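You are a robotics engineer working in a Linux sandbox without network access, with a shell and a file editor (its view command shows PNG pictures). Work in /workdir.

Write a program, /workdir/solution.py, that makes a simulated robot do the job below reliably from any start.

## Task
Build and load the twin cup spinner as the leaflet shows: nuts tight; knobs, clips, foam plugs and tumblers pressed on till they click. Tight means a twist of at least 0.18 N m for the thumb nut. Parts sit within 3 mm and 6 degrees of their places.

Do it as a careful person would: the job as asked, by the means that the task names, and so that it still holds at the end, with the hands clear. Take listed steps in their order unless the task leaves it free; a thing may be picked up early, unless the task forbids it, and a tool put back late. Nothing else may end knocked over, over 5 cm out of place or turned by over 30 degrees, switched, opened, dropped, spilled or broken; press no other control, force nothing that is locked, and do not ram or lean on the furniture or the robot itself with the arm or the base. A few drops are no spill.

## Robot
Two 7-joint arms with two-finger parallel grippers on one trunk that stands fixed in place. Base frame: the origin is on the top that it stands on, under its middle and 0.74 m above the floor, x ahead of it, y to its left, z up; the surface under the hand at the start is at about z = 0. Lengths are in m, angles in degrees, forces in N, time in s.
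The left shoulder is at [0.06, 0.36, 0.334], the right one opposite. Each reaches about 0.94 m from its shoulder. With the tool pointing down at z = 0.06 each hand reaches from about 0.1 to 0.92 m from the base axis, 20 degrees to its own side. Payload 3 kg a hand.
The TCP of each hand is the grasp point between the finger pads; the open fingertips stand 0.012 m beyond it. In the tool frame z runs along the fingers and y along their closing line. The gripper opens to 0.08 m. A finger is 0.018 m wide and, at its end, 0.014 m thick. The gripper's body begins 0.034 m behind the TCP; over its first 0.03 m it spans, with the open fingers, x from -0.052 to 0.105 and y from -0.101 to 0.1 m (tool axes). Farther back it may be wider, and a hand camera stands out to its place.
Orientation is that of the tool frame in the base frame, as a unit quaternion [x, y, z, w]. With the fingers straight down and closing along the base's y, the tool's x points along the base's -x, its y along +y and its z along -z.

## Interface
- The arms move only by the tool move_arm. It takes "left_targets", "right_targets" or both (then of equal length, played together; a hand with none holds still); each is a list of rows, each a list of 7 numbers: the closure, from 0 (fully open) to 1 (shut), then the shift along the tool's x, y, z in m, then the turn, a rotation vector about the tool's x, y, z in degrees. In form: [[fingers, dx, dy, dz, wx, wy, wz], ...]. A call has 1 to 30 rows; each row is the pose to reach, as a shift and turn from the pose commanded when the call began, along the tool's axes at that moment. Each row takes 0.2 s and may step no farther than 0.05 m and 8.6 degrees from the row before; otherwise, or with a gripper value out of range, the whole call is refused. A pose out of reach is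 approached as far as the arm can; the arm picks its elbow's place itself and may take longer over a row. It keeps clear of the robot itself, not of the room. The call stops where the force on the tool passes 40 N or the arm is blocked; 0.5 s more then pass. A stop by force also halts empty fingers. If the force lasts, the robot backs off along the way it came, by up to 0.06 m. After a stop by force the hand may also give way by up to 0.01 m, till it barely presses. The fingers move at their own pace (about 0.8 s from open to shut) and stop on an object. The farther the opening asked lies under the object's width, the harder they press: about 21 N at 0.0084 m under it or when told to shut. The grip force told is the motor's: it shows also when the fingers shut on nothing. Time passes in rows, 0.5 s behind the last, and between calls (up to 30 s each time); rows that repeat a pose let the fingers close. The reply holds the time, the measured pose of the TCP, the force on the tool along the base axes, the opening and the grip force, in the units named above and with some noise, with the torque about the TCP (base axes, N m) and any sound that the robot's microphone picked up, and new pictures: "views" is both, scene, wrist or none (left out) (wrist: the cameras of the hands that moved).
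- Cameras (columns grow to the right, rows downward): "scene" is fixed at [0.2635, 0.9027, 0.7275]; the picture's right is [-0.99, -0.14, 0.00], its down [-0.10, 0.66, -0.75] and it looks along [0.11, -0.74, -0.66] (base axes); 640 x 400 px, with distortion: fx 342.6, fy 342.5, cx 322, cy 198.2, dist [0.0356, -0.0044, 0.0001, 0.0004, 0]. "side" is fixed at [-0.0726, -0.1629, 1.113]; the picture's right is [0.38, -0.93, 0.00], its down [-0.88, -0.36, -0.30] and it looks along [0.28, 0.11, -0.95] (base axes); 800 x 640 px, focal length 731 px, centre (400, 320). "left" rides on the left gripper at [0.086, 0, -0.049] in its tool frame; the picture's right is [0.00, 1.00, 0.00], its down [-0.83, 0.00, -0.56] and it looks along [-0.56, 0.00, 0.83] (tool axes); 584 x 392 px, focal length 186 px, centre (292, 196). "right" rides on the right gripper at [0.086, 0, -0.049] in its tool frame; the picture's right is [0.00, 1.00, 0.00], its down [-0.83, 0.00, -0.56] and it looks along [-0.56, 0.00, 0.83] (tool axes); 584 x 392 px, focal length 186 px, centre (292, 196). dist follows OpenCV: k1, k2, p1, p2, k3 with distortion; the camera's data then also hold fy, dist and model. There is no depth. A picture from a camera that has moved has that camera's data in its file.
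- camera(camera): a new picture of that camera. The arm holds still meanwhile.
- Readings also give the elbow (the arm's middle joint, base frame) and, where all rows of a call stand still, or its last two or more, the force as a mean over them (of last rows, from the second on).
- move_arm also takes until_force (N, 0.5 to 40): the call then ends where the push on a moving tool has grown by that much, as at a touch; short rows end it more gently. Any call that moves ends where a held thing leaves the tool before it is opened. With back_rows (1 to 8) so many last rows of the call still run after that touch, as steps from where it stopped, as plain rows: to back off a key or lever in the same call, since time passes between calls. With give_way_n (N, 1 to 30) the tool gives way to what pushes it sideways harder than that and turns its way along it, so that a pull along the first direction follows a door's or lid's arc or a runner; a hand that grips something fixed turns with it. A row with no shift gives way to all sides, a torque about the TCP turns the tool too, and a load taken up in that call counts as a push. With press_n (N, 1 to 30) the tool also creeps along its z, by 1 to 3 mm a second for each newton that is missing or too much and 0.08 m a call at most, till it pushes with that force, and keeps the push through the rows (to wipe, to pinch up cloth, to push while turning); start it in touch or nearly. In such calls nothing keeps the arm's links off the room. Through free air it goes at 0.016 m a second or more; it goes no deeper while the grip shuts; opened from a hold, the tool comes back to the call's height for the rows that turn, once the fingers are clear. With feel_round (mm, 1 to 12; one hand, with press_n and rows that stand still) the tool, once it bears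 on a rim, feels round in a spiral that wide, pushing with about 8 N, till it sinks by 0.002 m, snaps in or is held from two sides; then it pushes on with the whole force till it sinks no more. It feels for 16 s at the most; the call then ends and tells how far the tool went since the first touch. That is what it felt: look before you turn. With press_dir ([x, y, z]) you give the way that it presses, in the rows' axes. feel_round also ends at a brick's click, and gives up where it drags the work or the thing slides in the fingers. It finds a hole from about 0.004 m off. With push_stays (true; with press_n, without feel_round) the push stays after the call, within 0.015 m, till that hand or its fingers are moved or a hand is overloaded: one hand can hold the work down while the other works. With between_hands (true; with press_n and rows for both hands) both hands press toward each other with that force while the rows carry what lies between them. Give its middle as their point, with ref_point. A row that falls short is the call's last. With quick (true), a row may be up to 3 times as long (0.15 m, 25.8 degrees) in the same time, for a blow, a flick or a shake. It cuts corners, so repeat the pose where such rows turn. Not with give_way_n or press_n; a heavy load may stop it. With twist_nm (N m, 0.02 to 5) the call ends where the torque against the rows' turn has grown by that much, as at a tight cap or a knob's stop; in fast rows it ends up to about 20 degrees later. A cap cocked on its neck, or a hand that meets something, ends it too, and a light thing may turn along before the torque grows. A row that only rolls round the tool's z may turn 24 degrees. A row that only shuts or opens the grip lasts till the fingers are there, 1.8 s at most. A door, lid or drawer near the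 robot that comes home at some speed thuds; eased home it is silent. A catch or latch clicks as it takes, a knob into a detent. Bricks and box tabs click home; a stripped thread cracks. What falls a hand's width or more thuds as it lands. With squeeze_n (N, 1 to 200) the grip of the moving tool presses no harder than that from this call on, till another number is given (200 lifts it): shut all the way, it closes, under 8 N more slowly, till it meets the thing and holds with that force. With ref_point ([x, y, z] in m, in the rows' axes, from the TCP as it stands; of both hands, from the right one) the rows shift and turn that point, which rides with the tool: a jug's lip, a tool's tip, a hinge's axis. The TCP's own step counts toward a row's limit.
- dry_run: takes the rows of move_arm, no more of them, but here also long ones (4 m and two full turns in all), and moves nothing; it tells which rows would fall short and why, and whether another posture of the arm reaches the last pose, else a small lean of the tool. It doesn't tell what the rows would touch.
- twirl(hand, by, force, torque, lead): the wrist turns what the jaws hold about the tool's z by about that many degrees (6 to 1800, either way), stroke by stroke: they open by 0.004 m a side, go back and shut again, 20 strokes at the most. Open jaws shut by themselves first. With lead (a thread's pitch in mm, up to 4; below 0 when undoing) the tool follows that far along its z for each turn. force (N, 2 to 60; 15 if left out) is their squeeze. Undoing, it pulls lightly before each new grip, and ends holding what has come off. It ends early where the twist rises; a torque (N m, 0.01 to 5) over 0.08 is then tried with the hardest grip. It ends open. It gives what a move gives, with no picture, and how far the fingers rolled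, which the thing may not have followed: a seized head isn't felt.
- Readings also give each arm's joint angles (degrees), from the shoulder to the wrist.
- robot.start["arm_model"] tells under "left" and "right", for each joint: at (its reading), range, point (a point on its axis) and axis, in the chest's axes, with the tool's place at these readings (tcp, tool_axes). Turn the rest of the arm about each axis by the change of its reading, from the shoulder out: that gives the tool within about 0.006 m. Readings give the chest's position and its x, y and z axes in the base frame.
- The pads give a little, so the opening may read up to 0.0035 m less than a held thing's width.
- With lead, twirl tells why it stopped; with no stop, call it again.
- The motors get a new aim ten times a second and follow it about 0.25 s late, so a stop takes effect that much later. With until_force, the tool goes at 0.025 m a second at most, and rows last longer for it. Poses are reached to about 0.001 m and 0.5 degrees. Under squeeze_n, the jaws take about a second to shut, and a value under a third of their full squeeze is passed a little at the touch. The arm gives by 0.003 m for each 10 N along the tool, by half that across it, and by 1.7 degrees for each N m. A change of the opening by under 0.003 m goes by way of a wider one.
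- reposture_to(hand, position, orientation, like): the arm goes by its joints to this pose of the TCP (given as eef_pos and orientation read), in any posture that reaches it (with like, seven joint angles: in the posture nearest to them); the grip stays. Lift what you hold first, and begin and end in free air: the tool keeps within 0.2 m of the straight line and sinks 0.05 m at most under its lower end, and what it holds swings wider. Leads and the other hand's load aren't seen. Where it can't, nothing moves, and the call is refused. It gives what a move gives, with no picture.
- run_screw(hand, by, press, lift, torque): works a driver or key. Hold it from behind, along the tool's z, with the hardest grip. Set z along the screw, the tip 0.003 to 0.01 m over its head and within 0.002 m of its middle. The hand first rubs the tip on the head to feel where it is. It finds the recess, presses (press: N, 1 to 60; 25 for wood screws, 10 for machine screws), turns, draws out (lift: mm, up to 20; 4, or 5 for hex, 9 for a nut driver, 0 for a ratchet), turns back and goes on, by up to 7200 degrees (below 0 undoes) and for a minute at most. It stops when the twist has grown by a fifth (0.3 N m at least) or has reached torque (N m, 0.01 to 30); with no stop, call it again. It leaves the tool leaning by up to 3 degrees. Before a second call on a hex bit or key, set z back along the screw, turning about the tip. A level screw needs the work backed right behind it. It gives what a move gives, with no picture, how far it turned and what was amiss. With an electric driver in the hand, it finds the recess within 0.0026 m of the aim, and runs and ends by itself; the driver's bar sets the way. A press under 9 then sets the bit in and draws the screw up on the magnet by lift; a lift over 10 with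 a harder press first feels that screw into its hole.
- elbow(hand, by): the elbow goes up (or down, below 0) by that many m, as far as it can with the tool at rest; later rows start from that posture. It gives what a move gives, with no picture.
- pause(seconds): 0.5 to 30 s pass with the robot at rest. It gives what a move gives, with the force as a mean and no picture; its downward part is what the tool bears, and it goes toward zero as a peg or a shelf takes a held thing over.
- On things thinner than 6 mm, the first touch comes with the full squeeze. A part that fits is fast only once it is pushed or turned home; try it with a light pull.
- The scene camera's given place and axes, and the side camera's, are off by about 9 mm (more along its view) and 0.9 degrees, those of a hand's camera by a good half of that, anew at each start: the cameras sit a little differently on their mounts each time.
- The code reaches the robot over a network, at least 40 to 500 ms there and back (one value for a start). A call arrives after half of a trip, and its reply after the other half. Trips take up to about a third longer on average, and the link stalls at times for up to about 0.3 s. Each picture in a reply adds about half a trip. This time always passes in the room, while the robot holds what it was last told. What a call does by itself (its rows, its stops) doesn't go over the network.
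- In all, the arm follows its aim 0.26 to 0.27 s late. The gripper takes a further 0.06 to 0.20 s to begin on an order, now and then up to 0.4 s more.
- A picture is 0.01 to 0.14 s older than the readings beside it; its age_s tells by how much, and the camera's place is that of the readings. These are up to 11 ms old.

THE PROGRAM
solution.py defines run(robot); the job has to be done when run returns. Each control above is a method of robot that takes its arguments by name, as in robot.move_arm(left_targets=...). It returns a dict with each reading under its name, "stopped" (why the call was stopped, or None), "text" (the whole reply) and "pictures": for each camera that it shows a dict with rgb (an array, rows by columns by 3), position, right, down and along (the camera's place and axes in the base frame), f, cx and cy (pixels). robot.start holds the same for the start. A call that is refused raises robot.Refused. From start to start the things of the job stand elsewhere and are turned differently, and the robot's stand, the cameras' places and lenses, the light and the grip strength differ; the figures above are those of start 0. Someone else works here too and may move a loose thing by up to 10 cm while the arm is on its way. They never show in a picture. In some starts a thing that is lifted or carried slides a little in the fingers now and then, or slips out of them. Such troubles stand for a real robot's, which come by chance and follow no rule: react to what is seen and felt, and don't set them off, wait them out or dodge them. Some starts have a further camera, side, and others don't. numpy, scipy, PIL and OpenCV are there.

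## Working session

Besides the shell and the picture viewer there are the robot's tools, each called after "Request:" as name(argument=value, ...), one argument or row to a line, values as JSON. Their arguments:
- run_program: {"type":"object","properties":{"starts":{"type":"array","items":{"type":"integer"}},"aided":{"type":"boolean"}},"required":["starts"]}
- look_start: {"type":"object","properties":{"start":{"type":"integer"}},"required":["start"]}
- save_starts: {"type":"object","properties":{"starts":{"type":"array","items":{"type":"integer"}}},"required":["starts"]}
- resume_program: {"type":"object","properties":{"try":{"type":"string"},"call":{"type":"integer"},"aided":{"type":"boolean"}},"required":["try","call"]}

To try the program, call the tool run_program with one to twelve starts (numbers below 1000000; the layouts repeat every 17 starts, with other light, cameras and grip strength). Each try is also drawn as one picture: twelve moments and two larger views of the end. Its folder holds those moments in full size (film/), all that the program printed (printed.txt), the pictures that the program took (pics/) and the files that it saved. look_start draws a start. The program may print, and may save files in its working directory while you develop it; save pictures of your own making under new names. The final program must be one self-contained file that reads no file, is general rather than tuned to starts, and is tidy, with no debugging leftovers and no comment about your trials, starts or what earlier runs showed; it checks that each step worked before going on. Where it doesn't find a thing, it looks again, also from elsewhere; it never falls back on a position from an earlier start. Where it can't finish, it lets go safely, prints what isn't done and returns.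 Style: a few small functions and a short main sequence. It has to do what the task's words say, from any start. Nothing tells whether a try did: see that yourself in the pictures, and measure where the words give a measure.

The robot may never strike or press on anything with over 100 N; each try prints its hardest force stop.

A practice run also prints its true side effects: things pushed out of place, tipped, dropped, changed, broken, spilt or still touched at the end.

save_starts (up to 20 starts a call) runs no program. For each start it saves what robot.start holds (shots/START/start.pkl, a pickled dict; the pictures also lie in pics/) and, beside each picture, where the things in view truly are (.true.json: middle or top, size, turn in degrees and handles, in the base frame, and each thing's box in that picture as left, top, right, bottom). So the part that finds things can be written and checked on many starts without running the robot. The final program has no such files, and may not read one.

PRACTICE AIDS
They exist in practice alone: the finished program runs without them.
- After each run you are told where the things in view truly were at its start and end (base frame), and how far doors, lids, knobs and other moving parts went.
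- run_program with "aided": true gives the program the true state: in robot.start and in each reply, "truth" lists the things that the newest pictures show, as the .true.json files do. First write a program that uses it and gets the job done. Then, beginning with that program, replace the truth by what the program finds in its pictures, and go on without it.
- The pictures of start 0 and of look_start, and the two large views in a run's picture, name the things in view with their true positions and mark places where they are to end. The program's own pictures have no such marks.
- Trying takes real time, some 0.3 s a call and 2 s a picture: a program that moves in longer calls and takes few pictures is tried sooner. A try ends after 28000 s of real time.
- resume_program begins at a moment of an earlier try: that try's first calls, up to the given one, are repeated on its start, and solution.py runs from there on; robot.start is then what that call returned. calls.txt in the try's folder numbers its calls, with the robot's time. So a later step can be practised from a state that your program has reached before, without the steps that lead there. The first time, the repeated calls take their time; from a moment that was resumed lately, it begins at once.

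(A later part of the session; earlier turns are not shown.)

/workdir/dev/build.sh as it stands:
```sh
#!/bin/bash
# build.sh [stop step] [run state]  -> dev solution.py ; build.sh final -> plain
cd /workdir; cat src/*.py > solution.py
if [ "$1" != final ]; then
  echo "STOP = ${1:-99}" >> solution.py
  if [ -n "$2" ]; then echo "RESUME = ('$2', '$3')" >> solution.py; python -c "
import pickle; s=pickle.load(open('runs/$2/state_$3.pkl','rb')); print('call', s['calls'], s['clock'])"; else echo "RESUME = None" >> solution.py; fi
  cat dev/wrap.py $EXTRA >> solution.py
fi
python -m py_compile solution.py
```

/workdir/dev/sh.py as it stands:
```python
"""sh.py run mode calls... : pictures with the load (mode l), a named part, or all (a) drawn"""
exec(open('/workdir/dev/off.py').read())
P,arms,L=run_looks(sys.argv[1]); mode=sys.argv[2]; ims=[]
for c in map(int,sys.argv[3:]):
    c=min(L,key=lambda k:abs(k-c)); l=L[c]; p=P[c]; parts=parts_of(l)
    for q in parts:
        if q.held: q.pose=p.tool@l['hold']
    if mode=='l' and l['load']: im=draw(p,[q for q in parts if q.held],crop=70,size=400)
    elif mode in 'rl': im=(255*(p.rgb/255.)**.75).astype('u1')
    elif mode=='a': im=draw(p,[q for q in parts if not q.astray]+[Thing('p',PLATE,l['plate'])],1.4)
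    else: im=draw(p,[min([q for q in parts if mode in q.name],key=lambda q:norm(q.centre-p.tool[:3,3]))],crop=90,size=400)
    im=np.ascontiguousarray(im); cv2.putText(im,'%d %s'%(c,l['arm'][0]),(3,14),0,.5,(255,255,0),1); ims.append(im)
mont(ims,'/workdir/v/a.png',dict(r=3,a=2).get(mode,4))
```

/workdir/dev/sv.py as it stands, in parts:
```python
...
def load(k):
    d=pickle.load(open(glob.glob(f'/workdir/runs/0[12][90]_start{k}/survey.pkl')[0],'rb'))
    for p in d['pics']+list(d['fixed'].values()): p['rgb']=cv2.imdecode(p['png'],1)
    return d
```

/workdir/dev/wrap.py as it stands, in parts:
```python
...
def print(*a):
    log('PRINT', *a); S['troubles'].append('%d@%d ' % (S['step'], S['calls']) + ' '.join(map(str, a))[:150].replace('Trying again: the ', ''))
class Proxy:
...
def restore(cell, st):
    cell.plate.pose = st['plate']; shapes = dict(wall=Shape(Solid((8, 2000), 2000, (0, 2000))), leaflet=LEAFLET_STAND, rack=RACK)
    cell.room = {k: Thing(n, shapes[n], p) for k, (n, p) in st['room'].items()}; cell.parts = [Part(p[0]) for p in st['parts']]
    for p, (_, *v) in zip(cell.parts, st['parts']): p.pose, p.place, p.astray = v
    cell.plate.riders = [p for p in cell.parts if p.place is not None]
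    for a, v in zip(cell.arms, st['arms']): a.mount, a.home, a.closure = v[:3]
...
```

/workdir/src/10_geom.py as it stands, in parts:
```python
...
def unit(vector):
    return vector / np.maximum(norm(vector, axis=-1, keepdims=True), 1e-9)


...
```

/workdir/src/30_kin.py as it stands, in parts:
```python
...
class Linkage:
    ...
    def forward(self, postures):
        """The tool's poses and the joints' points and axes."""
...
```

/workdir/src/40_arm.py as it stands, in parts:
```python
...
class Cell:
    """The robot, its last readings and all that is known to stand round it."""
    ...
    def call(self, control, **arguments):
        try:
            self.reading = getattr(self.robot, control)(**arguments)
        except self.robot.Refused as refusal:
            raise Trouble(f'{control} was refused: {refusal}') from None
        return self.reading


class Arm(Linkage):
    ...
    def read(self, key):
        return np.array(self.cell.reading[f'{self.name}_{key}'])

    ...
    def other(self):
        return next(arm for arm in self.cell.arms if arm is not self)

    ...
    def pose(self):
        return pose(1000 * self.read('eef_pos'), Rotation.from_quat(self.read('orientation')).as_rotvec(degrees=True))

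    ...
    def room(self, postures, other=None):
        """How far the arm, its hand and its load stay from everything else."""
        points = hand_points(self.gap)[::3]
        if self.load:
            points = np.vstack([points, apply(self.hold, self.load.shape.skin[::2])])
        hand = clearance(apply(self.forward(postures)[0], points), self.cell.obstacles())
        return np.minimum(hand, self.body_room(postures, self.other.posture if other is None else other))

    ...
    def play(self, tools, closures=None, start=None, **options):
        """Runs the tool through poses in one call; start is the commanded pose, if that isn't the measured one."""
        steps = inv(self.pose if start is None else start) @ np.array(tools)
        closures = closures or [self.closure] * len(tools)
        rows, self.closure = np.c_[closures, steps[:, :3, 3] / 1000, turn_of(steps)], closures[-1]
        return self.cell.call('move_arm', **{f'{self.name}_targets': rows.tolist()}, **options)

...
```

View /workdir/v/a.png

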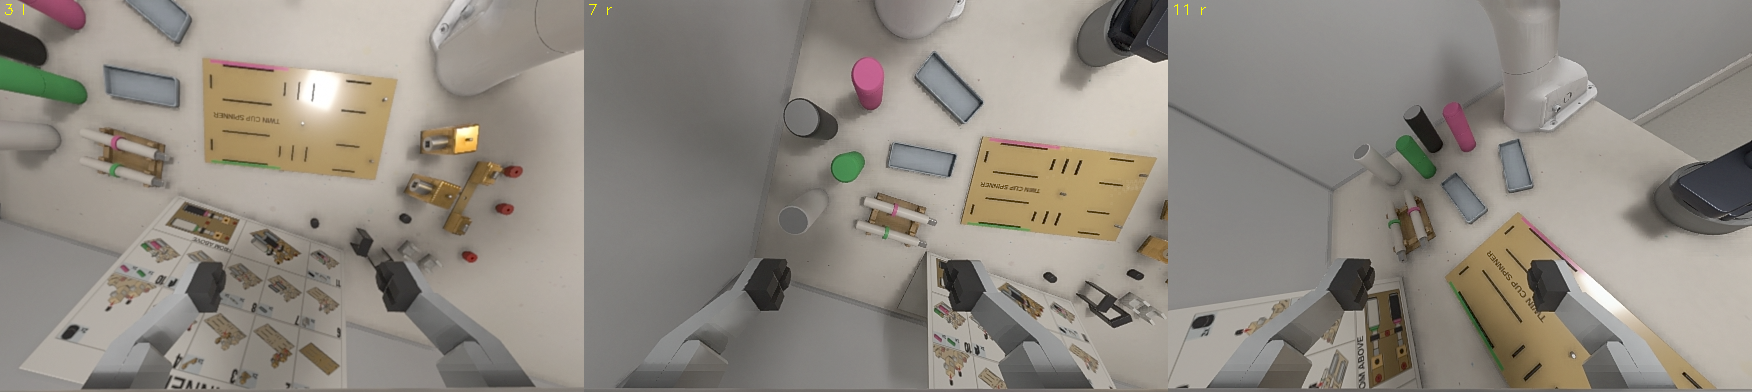

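```bash
cd /workdir; cat dev/lg.sh; W=190 dev/lg.sh 040_start68 880 1110 'hold|  plate' 
```

```text
#!/bin/bash
# lg.sh run from to [grep -v pattern]
awk -v a=$2 -v b=$3 '{n=$1+0; if (n==0) n=last; last=n; if (n>=a && n<=b) print}' /workdir/runs/$1/log.txt | grep -v -E "${4:-^$}" | sed -E 's/ +/ /g; s/\[ /[/g; s/ \]/]/g; s/(\[[-0-9.]+ [0-9.]+ F[0-9]+\]){12}(\[.*\])((\[[-0-9.]+ [0-9.]+ F[0-9]+\]){6})/...\3/' | cut -c1-${W:-190}
882 1770 spot knob [0.1 0.2 0.0/0.3] like 0.94 fit [0.1 0.4 -0.1/0.5] true[-0.0 -0.3 0.0]
884 1776 spot knob [0.2 0.3 0.0/-0.2] like 0.91 fit [0.5 0.6 -0.2/-0.3] true[-0.3 -0.6 0.0]
889 1782 taken gap 20.4 grip 32.4 F [0.4 -0.6 0.5] slid [0.9 0. -1.]
889 1782 mount knob right cost 16 tilt -15 gap 28 width 21 at [0. 0. 22.]
900 1798 ~ move_arm heard: snap None
901 1803 push 4 left 0.4 side [1.2 0.1 0.] F [-4.7 -0. 4.2] T [7. 0. 1.] CLICK
902 1804 push 12 left 0.4 side [1.2 0.1 0.] F [-1.7 -0.5 12.3] T [5. -5. -1.] 
907 1810 mounted
908 1810 seated True knob [-0.1 0.5 -1.8/0.0] [1.9 0.3] 0.82 true[0.1 1.0 0.0]
908 1810 == step 9 install saddle cpu 206
908 1810 take saddle left cost 11 tilt 45 gap 52 width 36 at [0. 0. 26.]
913 1819 spot saddle [-0.2 0.7 0.0/0.4] like 0.59 fit [-0.4 1.4 -0.1/0.9] true[-0.5 -0.2 0.0]
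915 1825 spot saddle [-0.1 -0.0 0.0/0.3] like 0.67 fit [-0.2 -0.1 -0.2/0.7] true[-0.3 -0.1 0.0]
919 1828 ~ move_arm stopped in row 6 (left hand): the held thing left the tool; the commanded pose is now the measured one
919 1830 PRINT Trying again: the left arm stopped: stopped in row 6 (left hand): the held thing left the tool; the commanded pose is now the measured one
920 1831 seek saddle [470.2 435.7 149.9]
930 1843 stray 0.25 (array([468.5, 381.6, 32.9]), array([72.6, -54.2, -49.9]))
930 1843 found [468.5 381.6 32.9] [72.6 -54.2 -49.9] true[-3.5 18.4 -14.9]
930 1843 take saddle left cost 36 tilt 45 gap 43 width 36 at [0. 0. 26.]
933 1863 spot saddle [-0.4 0.8 0.0/0.1] like 0.65 fit [-0.8 1.6 -0.1/0.1] true[-0.2 -0.1 0.0]
935 1868 spot saddle [-0.1 0.0 0.0/0.1] like 0.57 fit [-0.3 0.0 -0.1/0.2] true[-0.1 -0.1 0.0]
939 1873 taken gap 35.8 grip 32.7 F [0.6 0.6 0.4] slid [0.5 0. 0.2]
939 1873 mount saddle left cost 21 tilt 45 gap 43 width 36 at [0. 0. 26.]
952 1897 push 4 left -0.3 side [-0.1 -0.6 0.] F [-0.5 2.7 3.4] T [17. 4. -1.] 
953 1899 push 8 left -0.4 side [-0.1 -0.6 0.] F [-0.1 3.6 6.5] T [20. 2. -1.] 
957 1903 mounted
958 1903 seated True saddle [0.2 -0.9 1.5/0.2] [1.6 1.8] 0.69 true[0.2 0.4 0.0]
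958 1903 == step 10 install saddle cpu 230
958 1903 take clip left cost 74 tilt 0 gap 40 width 24 at [0. -19. 55.]
961 1910 spot clip [0.0 0.0 0.0/0.0] like 0.23 fit [-0.0 -1.5 -0.0/-0.2] true[-1.6 -6.5 0.5]
961 1910 PRINT Trying again: the clip is not where it was
961 1910 seek clip [477.6 392.5 26.5]
971 1924 stray 0.74 (array([475.5, 386.4, 26.5]), array([0. , 0. , -64.5]))
971 1924 found [475.5 386.4 26.5] [0. 0. -64.5] true[0.5 -0.4 0.5]
971 1924 take saddle left cost 85 tilt -27 gap 40 width 24 at [0. 8.2 15.8]
975 1939 spot saddle [0.0 0.0 0.0/-0.0] like 0.0 fit [-0.5 0.4 -0.1/2.2] true[-3.5 18.4 -14.9]
975 1939 PRINT Trying again: the saddle is not where it was
975 1939 seek saddle [468.5 381.6 32.9]
986 1955 stray 0.38 (array([467.5, 381.5, 32.4]), array([72.8, -53.8, -49.5]))
986 1955 found [467.5 381.5 32.4] [72.8 -53.8 -49.5] true[-2.5 18.5 -14.4]
986 1955 take saddle left cost 124 tilt 42 gap 40 width 24 at [0. -6.7 17.7]
990 1983 spot saddle [0.2 -0.1 0.0/0.7] like None fit [0.3 -0.2 -0.0/1.5] true[-2.7 18.8 -14.4]
992 1988 spot saddle [0.0 0.0 0.0/-0.0] like None fit [0.2 0.1 -0.0/1.4] true[-2.7 18.8 -14.4]
993 1988 ~ move_arm stopped in row 1 (left hand): the force on the tool changed by as much as was asked; the commanded pose now li
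993 1989 PRINT Trying again: the left hand met something
995 1991 take saddle left cost 148 tilt -13 gap 40 width 24 at [0. 9.2 13.5]
1000 2001 spot saddle [0.0 0.0 0.0/-0.0] like 0.11 fit [-0.7 0.4 0.0/2.4] true[-2.7 18.8 -14.4]
1000 2001 PRINT Trying again: the saddle is not where it was
1000 2001 seek saddle [467.7 381.2 32.4]
1011 2014 stray 0.41 (array([468.1, 382.1, 33.2]), array([72.2, -55. , -50.8]))
1011 2014 found [468.1 382.1 33.2] [72.2 -55. -50.8] true[-3.1 17.9 -15.2]
1011 2014 take saddle left cost 189 tilt -35 gap 40 width 24 at [0. -7.5 16.8]
1016 2041 spot saddle [0.2 -0.3 0.0/0.3] like 0.3 fit [0.5 -0.6 -0.1/0.6] true[-3.4 18.3 -15.2]
1018 2045 spot saddle [2.5 1.0 0.0/0.9] like None fit [2.5 1.0 -0.1/0.9] true[-6.0 17.6 -15.2]
1019 2045 ~ move_arm stopped in row 1 (left hand): the force on the tool changed by as much as was asked; the commanded pose now li
1019 2047 PRINT Trying again: the left hand met something
1021 2049 take saddle left cost 284 tilt -20 gap 40 width 24 at [0. -8.8 14.6]
1024 2054 spot saddle [-0.2 1.0 0.0/3.0] like None fit [-0.2 1.0 -0.0/3.0] true[-6.1 17.3 -15.2]
1026 2059 spot saddle [-0.4 0.4 0.0/0.3] like None fit [-0.7 0.8 -0.0/0.7] true[-5.7 17.0 -15.2]
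1027 2059 ~ move_arm stopped in row 1 (left hand): the force on the tool changed by as much as was asked; the commanded pose now li
1027 2060 PRINT Trying again: the left hand met something
1029 2063 take saddle left cost 175 tilt 42 gap 31 width 24 at [0. -6.7 17.7]
1035 2076 spot saddle [0.8 -0.2 0.0/-0.5] like None fit [1.6 -0.4 -0.0/-1.0] true[-7.5 17.1 -15.2]
1037 2081 spot saddle [0.3 -0.1 0.0/-0.2] like None fit [0.6 -0.2 -0.0/-0.4] true[-7.8 17.1 -15.2]
1038 2081 ~ move_arm stopped in row 1 (left hand): the force on the tool changed by as much as was asked; the commanded pose now li
1038 2082 PRINT Trying again: the left hand met something
1040 2085 take saddle left cost 254 tilt 50 gap 31 width 24 at [0. 5.8 18.5]
1043 2090 spot saddle [-0.8 -0.5 0.0/-0.3] like None fit [-1.6 -1.1 -0.0/-0.6] true[-6.9 17.6 -15.2]
1045 2094 spot saddle [-2.6 -0.9 0.0/0.6] like None fit [-2.6 -0.9 0.0/0.6] true[-4.4 18.7 -15.2]
1046 2094 ~ move_arm stopped in row 1 (left hand): the force on the tool changed by as much as was asked; the commanded pose now li
1046 2096 PRINT Trying again: the left hand met something
1048 2098 take saddle left cost 300 tilt 57 gap 31 width 24 at [0. -4.7 19.2]
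1051 2105 spot saddle [-0.1 -0.2 0.0/-0.3] like None fit [-0.2 -0.4 -0.0/-0.6] true[-4.2 18.8 -15.2]
1053 2110 spot saddle [-0.1 0.1 0.0/-0.5] like None fit [-0.1 0.2 -0.0/-1.1] true[-4.1 18.6 -15.2]
1054 2110 ~ move_arm stopped in row 1 (left hand): the force on the tool changed by as much as was asked; the commanded pose now li
1054 2111 PRINT Trying again: the left hand met something
1056 2113 take saddle left cost 311 tilt -13 gap 40 width 24 at [0. -9.2 13.5]
1061 2126 spot saddle [-0.4 -0.3 0.0/0.4] like 0.26 fit [-0.8 -0.5 0.1/0.8] true[-3.7 18.9 -15.2]
1063 2131 spot saddle [0.0 0.0 0.0/-0.0] like 0.0 fit [0.6 0.4 -0.2/-0.5] true[-3.7 18.9 -15.2]
1063 2131 PRINT Trying again: the saddle is not where it was
1064 2133 seek saddle [467.7 381.1 33.2]
1074 2145 stray 0.48 (array([467.4, 382.1, 34.9]), array([-60.8, -79.9, 90.]))
1074 2145 found [467.4 382.1 34.9] [-60.8 -79.9 90.] true[-3.4 17.9 -16.9]
1074 2145 take saddle left cost 335 tilt -35 gap 40 width 24 at [0. -7.5 16.8]
1079 2170 spot saddle [0.0 0.0 0.0/-0.0] like 0.08 fit [-0.4 0.2 -0.2/1.7] true[-3.4 17.9 -16.9]
1079 2170 PRINT Trying again: the saddle is not where it was
1079 2170 seek saddle [467.4 382.1 34.9]
1091 2185 stray 0.40 (array([464.1, 400.5, 18.]), array([73.8, 61.7, 61.7]))
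1091 2185 found [464.1 400.5 18.] [73.8 61.7 61.7] true[-0.1 -0.5 0.0]
1091 2185 take clip left cost 16 tilt 15 gap 62 width 46 at [0. 0. 44.]
1094 2204 spot clip [0.5 -1.1 0.0/-5.8] like 0.77 fit [0.5 -1.1 -0.3/-5.8] true[-0.0 0.7 0.5]
1096 2210 spot clip [-0.1 0.2 0.0/4.3] like 0.74 fit [-0.1 0.2 -1.6/4.3] true[0.1 0.5 0.5]
1100 2215 taken gap 45.7 grip 32.6 F [-0.1 1. -1.1] slid [-0.4 0. 0.3]
1100 2215 set_down clip left cost 7 tilt 15 gap 53 width 46 at [0. 0. 44.] [390. 600. -0.]
1103 2217 ~ move_arm stopped in row 2 (left hand): the held thing left the tool; the commanded pose is now the measured one
1103 2219 PRINT Stopped: the left arm stopped: stopped in row 2 (left hand): the held thing left the tool; the commanded pose is now the measured one. Not done: saddle, tray, tray, green arm
```

```bash
cd /workdir; W=190 dev/lg.sh 040_start74 50 200 'hold|push|<' | head -60; echo; W=190 dev/lg.sh 040_start82 50 140 'hold|push|<' | head -30
```

```text
54 94 walls 684.0 -979.0
54 94 == step 0 make_room cpu 35
54 94 drag plate left cost 11 tilt 30 gap 22 width 6 at [-15. 0. 25.] [57.4 -20.2 0.0/-1.3]
61 136 plate [-0.1 -0.1 0.0/0.0] fit [-0.2 -0.1 0.1/0.0] found 0.74 true[-0.2 -0.0 0.0]
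64 140 ~ move_arm stopped in row 4 (left hand): the force on the tool changed by as much as was asked; the commanded pose now li
66 145 seek plate [252.1 -382.3 10.]
87 188 found [252.3 -382.4 10.] [-0. -0. -98.2] true[-0.3 0.4 0.0]
87 188 drag plate left cost 11 tilt 30 gap 22 width 6 at [-15. 0. 25.] [51.5 -19.5 0.0/-1.2]
95 208 plate [-0.0 0.0 0.0/0.0] fit [-0.0 0.0 0.1/0.0] found 0.74 true[-0.3 0.4 0.0]
98 213 ~ move_arm stopped in row 3 (left hand): the force on the tool changed by as much as was asked; the commanded pose now li
100 216 seek plate [252.3 -383.1 10.]
102 219 ~ reposture_to stopped (left hand): the force on the tool passed its limit at 40 N (the readings are from after the stop); th
102 220 PRINT Looking from elsewhere: the left arm stopped: stopped (left hand): the force on the tool passed its limit at 40 N (the readings are from after the stop); the commanded pose is 
120 260 found [254.1 -383.3 10.] [-0. -0. -98.2] true[-0.1 0.3 0.0]
120 260 drag plate left cost 17 tilt 30 gap 22 width 6 at [-15. 0. 25.] [52.3 -13.6 0.0/-1.2]
127 280 plate [0.1 -0.2 0.0/0.0] fit [0.1 -0.4 -0.0/0.0] found 0.75 true[-0.1 0.4 0.0]
130 285 ~ move_arm stopped in row 4 (left hand): the force on the tool changed by as much as was asked; the commanded pose now li
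132 289 seek plate [254.6 -383.7 10.]
152 335 found [256. -384.7 10.] [-0. -0. -98.4] true[0.0 -0.3 0.0]
152 335 drag plate left cost 14 tilt 30 gap 22 width 6 at [-15. 0. 25.] [52.2 -13.8 0.0/-1.2]
159 354 plate [-0.2 0.0 0.0/0.0] fit [-0.4 0.0 0.3/0.0] found 0.74 true[0.2 -0.3 0.0]
162 359 ~ move_arm stopped in row 3 (left hand): the force on the tool changed by as much as was asked; the commanded pose now li
164 362 seek plate [255.3 -384.9 10.]
186 412 found [257.2 -385.1 10.] [-0. -0. -98.5] true[-0.2 0.1 0.0]
186 412 drag plate left cost 22 tilt 30 gap 22 width 6 at [-15. 0. 25.] [52.2 -13.8 0.0/-1.2]
192 430 plate [-0.3 0.1 0.0/-0.0] fit [-0.6 0.1 -0.1/-0.0] found 0.76 true[0.1 0.1 0.0]
195 435 ~ move_arm stopped in row 4 (left hand): the force on the tool changed by as much as was asked; the commanded pose now li
197 439 seek plate [259.4 -386.2 10.]

57 96 walls 683.0 -879.0
57 96 == step 0 make_room cpu 33
57 96 drag plate left cost -1 tilt 30 gap 22 width 6 at [-170. 60. 25.] [13.4 6.6 0.0/-3.2]
64 136 plate [-0.1 -0.2 0.0/0.0] fit [-0.2 -0.4 0.2/0.1] found 0.84 true[-0.2 0.3 0.0]
70 148 seek plate [312. -273.7 10.]
79 160 found [301.8 -271.6 10.] [0. 0. -81.] true[0.2 0.6 0.0]
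79 160 drag plate left cost -7 tilt 0 gap 22 width 6 at [-15. 0. 22.] [11.8 1.9 0.0/-0.3]
82 167 plate [-0.0 -0.1 0.0/-0.0] fit [-0.1 -0.1 -0.1/-0.1] found 0.73 true[0.2 0.7 0.0]
88 176 seek plate [305.6 -271. 10.]
96 188 found [305.6 -270.8 10.] [0. 0. -81.1] true[0.4 0.8 0.0]
96 188 == step 0 free_corners cpu 49
96 188 == step 1 install motor cpu 49
96 188 take motor left cost -3 tilt 15 gap 64 width 48 at [14. 0. 70.]
99 199 spot motor [0.3 -0.2 0.0/-0.0] like 0.71 fit [0.6 -0.4 -0.2/-0.0] true[0.2 0.1 0.0]
101 204 spot motor [0.2 -0.1 0.0/-0.0] like 0.71 fit [0.3 -0.2 -0.2/-0.0] true[0.0 0.3 0.0]
105 210 taken gap 48.0 grip 25.9 F [0.3 0.2 -2.2] slid [0.5 0. 0.8]
105 210 mount motor left cost 8 tilt 15 gap 55 width 48 at [14. 0. 70.]
107 212 plate [-0.1 -0.1 0.0/-0.0] fit [-0.3 -0.2 0.3/-0.0] found 0.83 true[0.5 0.9 0.0]
109 214 plate [-0.0 0.1 0.0/-0.0] fit [-0.1 0.2 0.3/-0.1] found 0.80 true[0.5 0.8 0.0]
111 216 plate [-0.1 0.2 0.0/-0.0] fit [-0.2 0.4 0.0/-0.0] found 0.78 true[0.6 0.7 0.0]
121 230 mounted
122 230 plate [0.0 -0.2 0.0/-0.1] fit [0.0 -0.4 0.4/-0.1] found 0.74 true[0.6 0.8 0.0]
122 230 seated True motor [0.3 -0.2 0.1/0.2] [0.6 0.6] 0.56 true[0.2 0.1 0.0]
122 230 == step 2 install motor cpu 53
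122 230 take motor left cost 114 tilt 0 gap 64 width 48 at [14. 0. 76.]
127 238 spot motor [0.7 0.2 0.0/-0.0] like 0.71 fit [1.3 0.4 -0.1/-0.1] true[0.1 -0.2 0.0]
129 241 spot motor [0.2 -0.1 0.0/0.0] like 0.71 fit [0.5 -0.1 -0.3/0.0] true[-0.1 -0.2 0.0]
133 246 taken gap 47.8 grip 25.9 F [-0.2 -0.1 -3.6] slid [0.4 0. -0.4]
133 246 mount motor left cost 23 tilt 0 gap 55 width 48 at [14. 0. 76.]
135 248 plate [0.4 0.1 0.0/-0.2] fit [0.8 0.2 -0.8/-0.3] found 0.71 true[0.2 0.7 0.0]
```

```bash
cd /workdir; sed -n 55,68p runs/040_start74/calls.txt; sed -n 96,104p runs/040_start74/calls.txt; python dev/sh.py 040_start74 r 61 95 104; grep -a -h -A4 "drag plate" runs/040_start{68,71,73,79,80,81}/log.txt | grep -v "  plate" | cut -c1-150 | grep -E "drag|found|~"
```

```text
55 123.1 s move_arm
56 125.6 s reposture_to
57 128.5 s reposture_to
58 130.2 s reposture_to
59 132.8 s reposture_to
60 136.0 s reposture_to
61 136.1 s camera
62 139.2 s move_arm
63 140.5 s move_arm
64 141.9 s move_arm
65 143.4 s move_arm
66 144.6 s move_arm
67 147.6 s reposture_to
68 150.1 s reposture_to
96 211.3 s move_arm
97 212.6 s move_arm
98 213.9 s move_arm
99 215.0 s move_arm
100 216.5 s move_arm
101 218.8 s reposture_to
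102 220.4 s reposture_to
103 222.8 s reposture_to
104 225.0 s reposture_to
53 89 drag plate right cost -7 tilt 0 gap 22 width 6 at [-15.   0.  22.] [27.4 26.8 0.0/-0.5]
64 141   ~ move_arm stopped in row 4 (right hand): the force on the tool changed by as much as was asked; the commanded pose now l
75 157 drag plate right cost -6 tilt 0 gap 22 width 6 at [-170.   60.   22.] [24.7 24.3 0.0/-2.9]
81 171   ~ move_arm stopped in row 3 (right hand): the force on the tool changed by as much as was asked; the commanded pose now l
91 186 drag plate right cost 0 tilt 0 gap 22 width 6 at [-170.   60.   22.] [23.2 18.8 0.0/-3.2]
97 199   ~ move_arm stopped in row 3 (right hand): the force on the tool changed by as much as was asked; the commanded pose now l
107 214 drag plate right cost -8 tilt 0 gap 22 width 6 at [-15.   0.  22.] [20.9 21.5 0.0/-0.4]
113 226   ~ move_arm stopped in row 3 (right hand): the force on the tool changed by as much as was asked; the commanded pose now l
124 242 drag plate right cost 8 tilt 30 gap 22 width 6 at [-170.   60.   25.] [19.6 18.2 0.0/-2.4]
130 256   ~ move_arm stopped in row 4 (right hand): the force on the tool changed by as much as was asked; the commanded pose now l
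141 272 drag plate right cost 0 tilt 0 gap 22 width 6 at [-170.   60.   22.] [14.4 12.2 0.0/-1.8]
147 286   ~ move_arm stopped in row 4 (right hand): the force on the tool changed by as much as was asked; the commanded pose now l
158 303 drag plate right cost 0 tilt 0 gap 22 width 6 at [-170.   60.   22.] [14.4 12.1 0.0/-1.8]
164 316   ~ move_arm stopped in row 4 (right hand): the force on the tool changed by as much as was asked; the commanded pose now l
176 333 drag plate right cost -5 tilt 0 gap 22 width 6 at [-15.   0.  22.] [13.6 10.0 0.0/-0.3]
182 347   ~ move_arm stopped in row 4 (right hand): the force on the tool changed by as much as was asked; the commanded pose now l
51 86 drag plate right cost 1 tilt 0 gap 22 width 6 at [-170.   60.   22.] [-14.6 -1.0 0.0/3.2]
69 144   found [ 358.6 -203.9   10. ] [ -0.   -0.  -94.5] true[-0.6 -0.1 0.0]
53 87 drag plate left cost 3 tilt 0 gap 22 width 6 at [-170.   60.   22.] [23.7 7.2 0.0/-5.9]
82 175   found [ 365.8 -406.9   10. ] [  0.    0.  -81.5] true[0.2 -0.1 0.0]
82 175 drag plate left cost -2 tilt 15 gap 22 width 6 at [-170.  -60.   22.] [-8.7 16.8 0.0/-0.0]
107 230   found [ 359.  -393.2   10. ] [  0.    0.  -81.7] true[-0.0 0.2 0.0]
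53 84 drag plate right cost -4 tilt 0 gap 22 width 6 at [-170.   60.   22.] [11.0 -6.2 0.0/-3.0]
71 137   found [ 374.6 -225.1   10. ] [  0.    0.  -79.1] true[-0.6 0.1 0.0]
71 137 drag plate right cost 6 tilt 30 gap 22 width 6 at [-15.   0.  25.] [-18.7 2.5 0.0/0.4]
87 162   found [ 359.9 -221.9   10. ] [  0.    0.  -78.4] true[-0.9 -0.1 0.0]
58 103 drag plate left cost 4 tilt -15 gap 22 width 6 at [-170.  -60.   22.] [-14.0 5.3 0.0/3.2]
85 187   found [ 353.7 -409.4   10. ] [ -0.   -0.  -93.6] true[0.3 0.4 0.0]
85 187 drag plate right cost 17 tilt 30 gap 22 width 6 at [-15.   0.  25.] [-11.9 0.7 0.0/0.3]
103 220   found [ 351.9 -409.6   10. ] [ -0.   -0.  -93.5] true[0.1 0.6 0.0]
52 80 drag plate left cost 4 tilt -15 gap 22 width 6 at [-15.   0.  22.] [23.7 2.5 0.0/-0.5]
61 123   ~ move_arm stopped in row 5 (left hand): the force on the tool changed by as much as was asked; the commanded pose now li
77 152 drag plate left cost 2 tilt -15 gap 22 width 6 at [-15.   0.  22.] [17.8 1.8 0.0/-0.4]
87 171   ~ move_arm stopped in row 4 (left hand): the force on the tool changed by as much as was asked; the commanded pose now li
```

View /workdir/v/a.png

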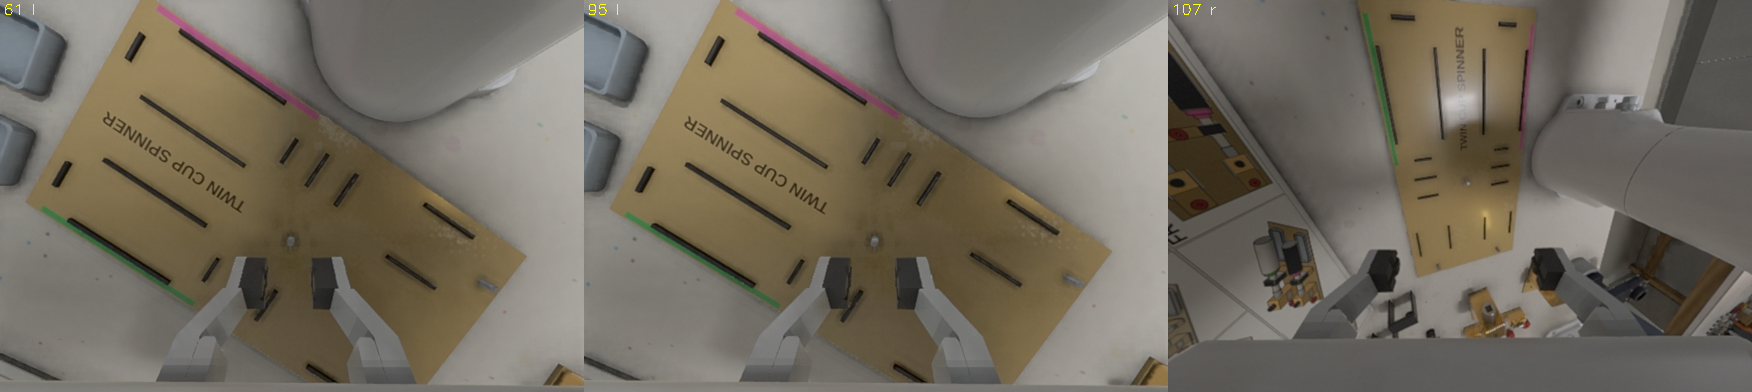

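```bash
cd /workdir; cat > /tmp/x.py <<'E'

def run(robot):
    np.set_printoptions(precision=1, suppress=True)
    st = pickle.load(open('/workdir/runs/040_start74/state_00.pkl', 'rb'))
    proxy = Proxy(robot); proxy.start = {**st['start'], **robot.start}
    cell = Cell(proxy); S['cell'] = cell; arm = cell.arms[0]; P = builtins.print
    P(robot.start['clock'], robot.start.get('text', '')[:300])
    P('q', arm.posture, arm.other.posture, 'F', arm.read('force'), arm.pose[:3, 3], arm.gap)
    if robot.start['clock'] > 200: return
    arm.closure = 1.0
    d = unit(np.array([57., -20, 0])); T0 = arm.pose
    P('closing', T0[:3, 1], 'z', T0[:3, 2])
    cmd = T0
    for k in range(1, 13):
        new = pose(k * 3 * d) @ T0
        r = arm.play([new], start=cmd); cmd = new
        P(k, (arm.pose - T0)[:3, 3], 'F', arm.read('force'), 'T', arm.read('torque'), 'gap %.1f' % arm.gap, (r['stopped'] or '')[:60])
        if r['stopped']: break
E
EXTRA=/tmp/x.py dev/build.sh
```

```text
(no output)
```

Request:
resume_program(
  try="040_start74",
  call=63,
  aided=true,
)

```text
start 74: the program ran to its end; ended at 144 s after 5 calls; force stops 1, the hardest at 40 N; side effects: twin base is still touched; picture: runs/042_start74/film.png
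truly, at the start (base frame, m): spinner base plate middle [0.25, -0.381, 0.01], turned -98.0 degrees; support bridge middle [0.251, 0.046, 0.021], turned -100.0 degrees; spinner motor middle [0.121, -0.064, 0.048], turned -106.0 degrees; bearing saddle middle [0.41, 0.017, 0.015], turned -99.0 degrees; drip tray middle [0.209, -0.674, 0.008], turned -90.0 degrees; pink collar arm middle [0.359, -0.699, 0.027], turned -176.0 degrees; spinner motor middle [0.277, -0.059, 0.048], turned -93.0 degrees; bearing saddle middle [0.395, 0.08, 0.015], turned -95.0 degrees; drip tray middle [0.29, -0.67, 0.008], turned -90.0 degrees; green collar arm middle [0.417, -0.695, 0.027], turned 4.0 degrees; speed knob middle [0.423, -0.113, 0.009], turned -99.0 degrees; keeper clip middle [0.422, -0.169, 0.027], turned -89.0 degrees; pink foam plug middle [0.087, -0.695, 0.064], turned -88.0 degrees; black skinny tumbler middle [0.368, -0.918, 0.065], turned -93.0 degrees; speed knob middle [0.405, -0.026, 0.009], turned -79.0 degrees; keeper clip middle [0.481, -0.098, 0.027], turned -88.0 degrees
truly, at the end (base frame, m): spinner base plate middle [0.255, -0.384, 0.01], turned -98.0 degrees; support bridge middle [0.251, 0.046, 0.021], turned -100.0 degrees; spinner motor middle [0.121, -0.064, 0.048], turned -106.0 degrees; bearing saddle middle [0.41, 0.017, 0.015], turned -99.0 degrees; drip tray middle [0.209, -0.674, 0.008], turned -90.0 degrees; pink collar arm middle [0.359, -0.699, 0.027], turned -176.0 degrees; spinner motor middle [0.277, -0.059, 0.048], turned -93.0 degrees; bearing saddle middle [0.395, 0.08, 0.015], turned -95.0 degrees; drip tray middle [0.29, -0.67, 0.008], turned -90.0 degrees; green collar arm middle [0.417, -0.695, 0.027], turned 4.0 degrees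; speed knob middle [0.423, -0.113, 0.009], turned -99.0 degrees; keeper clip middle [0.422, -0.169, 0.027], turned -89.0 degrees; pink foam plug middle [0.087, -0.695, 0.064], turned -88.0 degrees; black skinny tumbler middle [0.368, -0.918, 0.065], turned -93.0 degrees; speed knob middle [0.405, -0.026, 0.009], turned -79.0 degrees; keeper clip middle [0.481, -0.098, 0.027], turned -88.0 degrees
139.1 clock: 139.1
left_eef_pos: [0.2535, -0.3655, 0.0261]
left_orientation: [-0.214, 0.942, -0.056, -0.252]
left_force: [-0.6, 2.1, 2.5]
left_mean force: [-0.44, 1.11, 1.11]
left_torque: [0.02, 0.0, -0.01]
left_finger_gap: 0.0053
left_grasp_force: 36.5
left_joint angles: [42.4, 70.3, 40.4, 72.2, -10.7, 4
q [ 42.4  70.3  40.4  72.2 -10.7  46.6  92.6] [-72.1 -25.   -2.1 115.   -1.1  84.9   1. ] F [-0.6  2.1  2.5] [ 253.5 -365.5   26.1] 5.3
closing [-0.4  0.9  0. ] z [-0.5 -0.2 -0.9]
1 [ 0.  -0.1  0. ] F [-5.2  5.1  2.9] T [0. 0. 0.] gap 5.3 
2 [ 0.1 -0.1 -0.1] F [-9.8  8.8  4.3] T [ 0.  0. -0.] gap 5.3 
3 [ 0.4 -0.3 -0.1] F [-15.4  14.4   6.3] T [ 0.   0.1 -0. ] gap 5.3 
4 [ 3.2 -2.1 -0.3] F [-13.4   9.8   6.1] T [ 0.   0.1 -0. ] gap 5.3 
5 [ 4.7 -3.1 -0.3] F [-1.3  1.  -0.2] T [-0.1 -0.   0. ] gap 5.3 stopped in row 1 (left hand): the force on the tool passed i
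```

Request:
resume_program(
  try="040_start74",
  call=102,
  aided=true,
)

```text
start 74: the program ran to its end; ended at 223 s after 0 calls; force stops 1, the hardest at 40 N; side effects: none; picture: runs/043_start74/film.png
truly, at the start (base frame, m): spinner base plate middle [0.25, -0.381, 0.01], turned -98.0 degrees; support bridge middle [0.251, 0.046, 0.021], turned -100.0 degrees; spinner motor middle [0.121, -0.064, 0.048], turned -106.0 degrees; bearing saddle middle [0.41, 0.017, 0.015], turned -99.0 degrees; drip tray middle [0.209, -0.674, 0.008], turned -90.0 degrees; pink collar arm middle [0.359, -0.699, 0.027], turned -176.0 degrees; spinner motor middle [0.277, -0.059, 0.048], turned -93.0 degrees; bearing saddle middle [0.395, 0.08, 0.015], turned -95.0 degrees; drip tray middle [0.29, -0.67, 0.008], turned -90.0 degrees; green collar arm middle [0.417, -0.695, 0.027], turned 4.0 degrees; speed knob middle [0.423, -0.113, 0.009], turned -99.0 degrees; keeper clip middle [0.422, -0.169, 0.027], turned -89.0 degrees; pink foam plug middle [0.087, -0.695, 0.064], turned -88.0 degrees; black skinny tumbler middle [0.368, -0.918, 0.065], turned -93.0 degrees; speed knob middle [0.405, -0.026, 0.009], turned -79.0 degrees; keeper clip middle [0.481, -0.098, 0.027], turned -88.0 degrees
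truly, at the end (base frame, m): spinner base plate middle [0.253, -0.384, 0.01], turned -98.0 degrees; support bridge middle [0.251, 0.046, 0.021], turned -100.0 degrees; spinner motor middle [0.121, -0.064, 0.048], turned -106.0 degrees; bearing saddle middle [0.41, 0.017, 0.015], turned -99.0 degrees; drip tray middle [0.209, -0.674, 0.008], turned -90.0 degrees; pink collar arm middle [0.359, -0.699, 0.027], turned -176.0 degrees; spinner motor middle [0.277, -0.059, 0.048], turned -93.0 degrees; bearing saddle middle [0.395, 0.08, 0.015], turned -95.0 degrees; drip tray middle [0.29, -0.67, 0.008], turned -90.0 degrees; green collar arm middle [0.417, -0.695, 0.027], turned 4.0 degrees; speed knob middle [0.423, -0.113, 0.009], turned -99.0 degrees; keeper clip middle [0.422, -0.169, 0.027], turned -89.0 degrees; pink foam plug middle [0.087, -0.695, 0.064], turned -88.0 degrees; black skinny tumbler middle [0.368, -0.918, 0.065], turned -93.0 degrees; speed knob middle [0.405, -0.026, 0.009], turned -79.0 degrees; keeper clip middle [0.481, -0.098, 0.027], turned -88.0 degrees
222.8 clock: 222.8
left_eef_pos: [0.5453, 0.5603, 0.4645]
left_orientation: [-0.278, 0.959, 0.039, 0.04]
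left_force: [0.3, 0.2, 0.5]
left_torque: [0.01, -0.01, 0.01]
left_finger_gap: 0.0223
left_grasp_force: 0.0
left_joint angles: [-35.3, -10.2, 13.1, 111.6, -1.7, 73.3, 10.4]
left_elbow: [0.0893, 0.3583, 
q [-35.3 -10.2  13.1 111.6  -1.7  73.3  10.4] [-72.5 -25.   -1.9 115.1  -0.8  84.8   1. ] F [0.3 0.2 0.5] [545.3 560.3 464.5] 22.3
```

```bash
cd /workdir; python - <<'E'
import pickle,glob,numpy as np,json
np.set_printoptions(precision=0,suppress=True,linewidth=170)
for k in range(17):
    s=pickle.load(open(f'/workdir/shots/{k}/start.pkl','rb')); print(k,[(c,1000*np.array(s['pictures'][c]['position'])) for c in ('scene','side')])
for c in ('scene','side'): print(json.load(open(f'runs/040_start74/pics/000_{c}.json'))['position'])
E
ls runs/043_start74/film runs/043_start74/pics; cat runs/043_start74/printed.txt | head -30
```

```text
0 [('scene', array([264., 903., 728.])), ('side', array([ -73., -163., 1113.]))]
1 [('scene', array([323., 911., 753.])), ('side', array([  -4., -114., 1158.]))]
2 [('scene', array([-109.,  -46.,  882.])), ('side', array([ 310.,  172., 1015.]))]
3 [('scene', array([554., 541., 764.])), ('side', array([  42., -311., 1167.]))]
4 [('scene', array([-108.,  -51.,  885.])), ('side', array([ 547.,   94., 1010.]))]
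5 [('scene', array([ -9., 236., 945.])), ('side', array([ 551., -511., 1184.]))]
6 [('scene', array([450., 477., 685.])), ('side', array([-146., -506., 1518.]))]
7 [('scene', array([ 460., 1046., 1107.])), ('side', array([-853., 1705., 1244.]))]
8 [('scene', array([502., 792., 888.])), ('side', array([ -19., -314., 1172.]))]
9 [('scene', array([132., 228., 963.])), ('side', array([-229., -487., 1469.]))]
10 [('scene', array([-108.,  -48.,  883.])), ('side', array([352., 458., 674.]))]
11 [('scene', array([-110., -373., 1472.])), ('side', array([ 414., -380., 1175.]))]
12 [('scene', array([ 577.,  409., 1171.])), ('side', array([-454.,  199., 1171.]))]
13 [('scene', array([-103.,  -40.,  882.])), ('side', array([ 464.,  904., 1299.]))]
14 [('scene', array([-191., -126., 1481.])), ('side', array([  45., -689., 1480.]))]
15 [('scene', array([-84.,  88., 997.])), ('side', array([ 468.,  512., 1149.]))]
16 [('scene', array([572., 570., 737.])), ('side', array([-129., -367., 1465.]))]
[-0.0731, 0.3282, 0.8831]
[0.1086, -0.3628, 1.2138]
runs/043_start74/film:
00_138s.png
01_146s.png
02_154s.png
03_154s.png
04_162s.png
05_171s.png
06_182s.png
07_194s.png
08_204s.png
09_204s.png
10_216s.png
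11_223s.png
222.8 clock: 222.8
left_eef_pos: [0.5453, 0.5603, 0.4645]
left_orientation: [-0.278, 0.959, 0.039, 0.04]
left_force: [0.3, 0.2, 0.5]
left_torque: [0.01, -0.01, 0.01]
left_finger_gap: 0.0223
left_grasp_force: 0.0
left_joint angles: [-35.3, -10.2, 13.1, 111.6, -1.7, 73.3, 10.4]
left_elbow: [0.0893, 0.3583, 
q [-35.3 -10.2  13.1 111.6  -1.7  73.3  10.4] [-72.5 -25.   -1.9 115.1  -0.8  84.8   1. ] F [0.3 0.2 0.5] [545.3 560.3 464.5] 22.3ls: cannot access 'runs/043_start74/pics': No such file or directory
```

View /workdir/runs/043_start74/film.png

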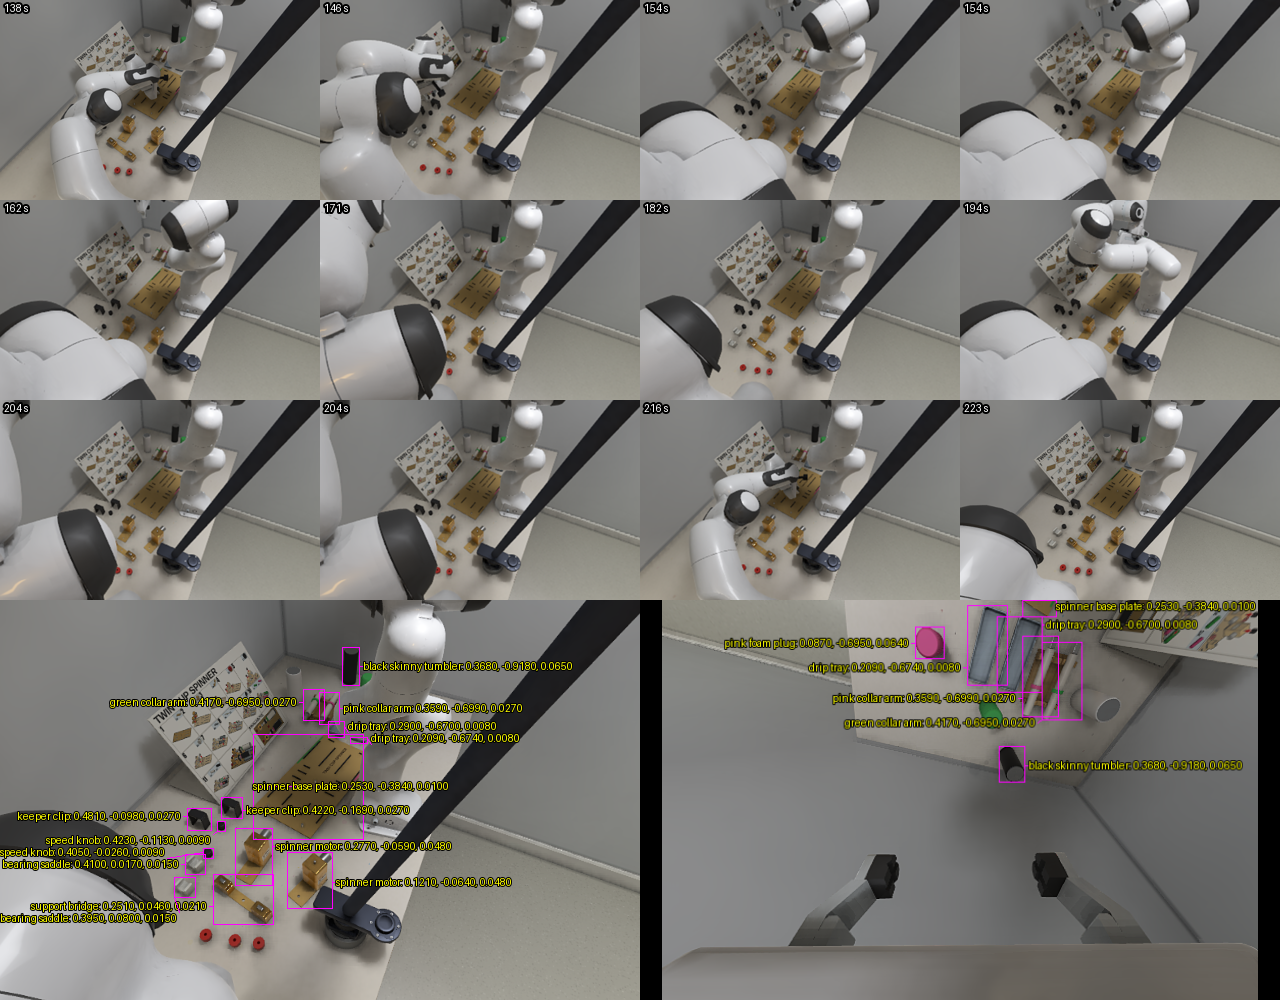

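```bash
cd /workdir; cat > /tmp/x.py <<'E'

def run(robot):
    builtins.print(re.sub(r'truth.*', '', robot.start.get('text', ''), flags=re.S)[:1300], robot.start.get('stopped'))
E
EXTRA=/tmp/x.py dev/build.sh
```

```text
(no output)
```

Request:
resume_program(
  try="040_start74",
  call=102,
)

```text
start 74: the program ran to its end; ended at 223 s after 0 calls; force stops 0; side effects: none; picture: runs/044_start74/film.png
truly, at the start (base frame, m): spinner base plate middle [0.25, -0.381, 0.01], turned -98.0 degrees; support bridge middle [0.251, 0.046, 0.021], turned -100.0 degrees; spinner motor middle [0.121, -0.064, 0.048], turned -106.0 degrees; bearing saddle middle [0.41, 0.017, 0.015], turned -99.0 degrees; drip tray middle [0.209, -0.674, 0.008], turned -90.0 degrees; pink collar arm middle [0.359, -0.699, 0.027], turned -176.0 degrees; spinner motor middle [0.277, -0.059, 0.048], turned -93.0 degrees; bearing saddle middle [0.395, 0.08, 0.015], turned -95.0 degrees; drip tray middle [0.29, -0.67, 0.008], turned -90.0 degrees; green collar arm middle [0.417, -0.695, 0.027], turned 4.0 degrees; speed knob middle [0.423, -0.113, 0.009], turned -99.0 degrees; keeper clip middle [0.422, -0.169, 0.027], turned -89.0 degrees; pink foam plug middle [0.087, -0.695, 0.064], turned -88.0 degrees; black skinny tumbler middle [0.368, -0.918, 0.065], turned -93.0 degrees; speed knob middle [0.405, -0.026, 0.009], turned -79.0 degrees; keeper clip middle [0.481, -0.098, 0.027], turned -88.0 degrees
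truly, at the end (base frame, m): spinner base plate middle [0.253, -0.384, 0.01], turned -98.0 degrees; support bridge middle [0.251, 0.046, 0.021], turned -100.0 degrees; spinner motor middle [0.121, -0.064, 0.048], turned -106.0 degrees; bearing saddle middle [0.41, 0.017, 0.015], turned -99.0 degrees; drip tray middle [0.209, -0.674, 0.008], turned -90.0 degrees; pink collar arm middle [0.359, -0.699, 0.027], turned -176.0 degrees; spinner motor middle [0.277, -0.059, 0.048], turned -93.0 degrees; bearing saddle middle [0.395, 0.08, 0.015], turned -95.0 degrees; drip tray middle [0.29, -0.67, 0.008], turned -90.0 degrees; green collar arm middle [0.417, -0.695, 0.027], turned 4.0 degrees; speed knob middle [0.423, -0.113, 0.009], turned -99.0 degrees; keeper clip middle [0.422, -0.169, 0.027], turned -89.0 degrees; pink foam plug middle [0.087, -0.695, 0.064], turned -88.0 degrees; black skinny tumbler middle [0.368, -0.918, 0.065], turned -93.0 degrees; speed knob middle [0.405, -0.026, 0.009], turned -79.0 degrees; keeper clip middle [0.481, -0.098, 0.027], turned -88.0 degrees
clock: 222.8
left_eef_pos: [0.5453, 0.5603, 0.4645]
left_orientation: [-0.278, 0.959, 0.039, 0.04]
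left_force: [0.3, 0.2, 0.5]
left_torque: [0.01, -0.01, 0.01]
left_finger_gap: 0.0223
left_grasp_force: 0.0
left_joint angles: [-35.3, -10.2, 13.1, 111.6, -1.7, 73.3, 10.4]
left_elbow: [0.0893, 0.3583, 0.6567]
right_eef_pos: [0.172, -0.7765, 0.5394]
right_orientation: [0.61, 0.792, -0.026, 0.036]
right_force: [-0.2, -0.3, 0.7]
right_torque: [0.0, 0.02, 0.0]
right_finger_gap: 0.0799
right_grasp_force: 0.0
right_joint angles: [-72.5, -25.0, -1.9, 115.1, -0.8, 84.8, 1.0]
right_elbow: [0.0399, -0.3051, 0.655]
chest position: [-0.0, -0.0, 0.334]
chest axes: [[1.0, 0.0, 0.0], [0.0, 1.0, 0.0], [0.0, 0.0, 1.0]]
stops so far: 1, the hardest at 40 N None
```

```bash
cd /workdir; cat > /tmp/x.py <<'E'

def run(robot):
    np.set_printoptions(precision=0, suppress=True)
    st = pickle.load(open('/workdir/runs/040_start74/state_00.pkl', 'rb'))
    proxy = Proxy(robot); proxy.start = {**st['start'], **robot.start}
    cell = Cell(proxy); S['cell'] = cell; restore(cell, st); arm = cell.arms[0]; P = builtins.print
    P(robot.start['clock'], robot.start['stopped'], robot.start['text'][-60:], arm.posture, arm.pose[:3, 3], arm.other.posture)
    goal = np.array([-35.3, -10.2, 13.1, 111.6, -1.7, 73.3, 10.4])
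    qs = np.linspace(arm.posture, goal, 9)
    P(arm.forward(qs)[0][:, :3, 3].round().tolist(), arm.room(qs))
    r = arm.cell.call('reposture_to', hand='left', position=[0.5453, 0.5603, 0.4645], orientation=[-0.278, 0.959, 0.039, 0.04], like=goal.tolist())
    P(r['clock'], r['stopped'], arm.posture, arm.pose[:3, 3])
E
EXTRA=/tmp/x.py dev/build.sh
```

```text
(no output)
```

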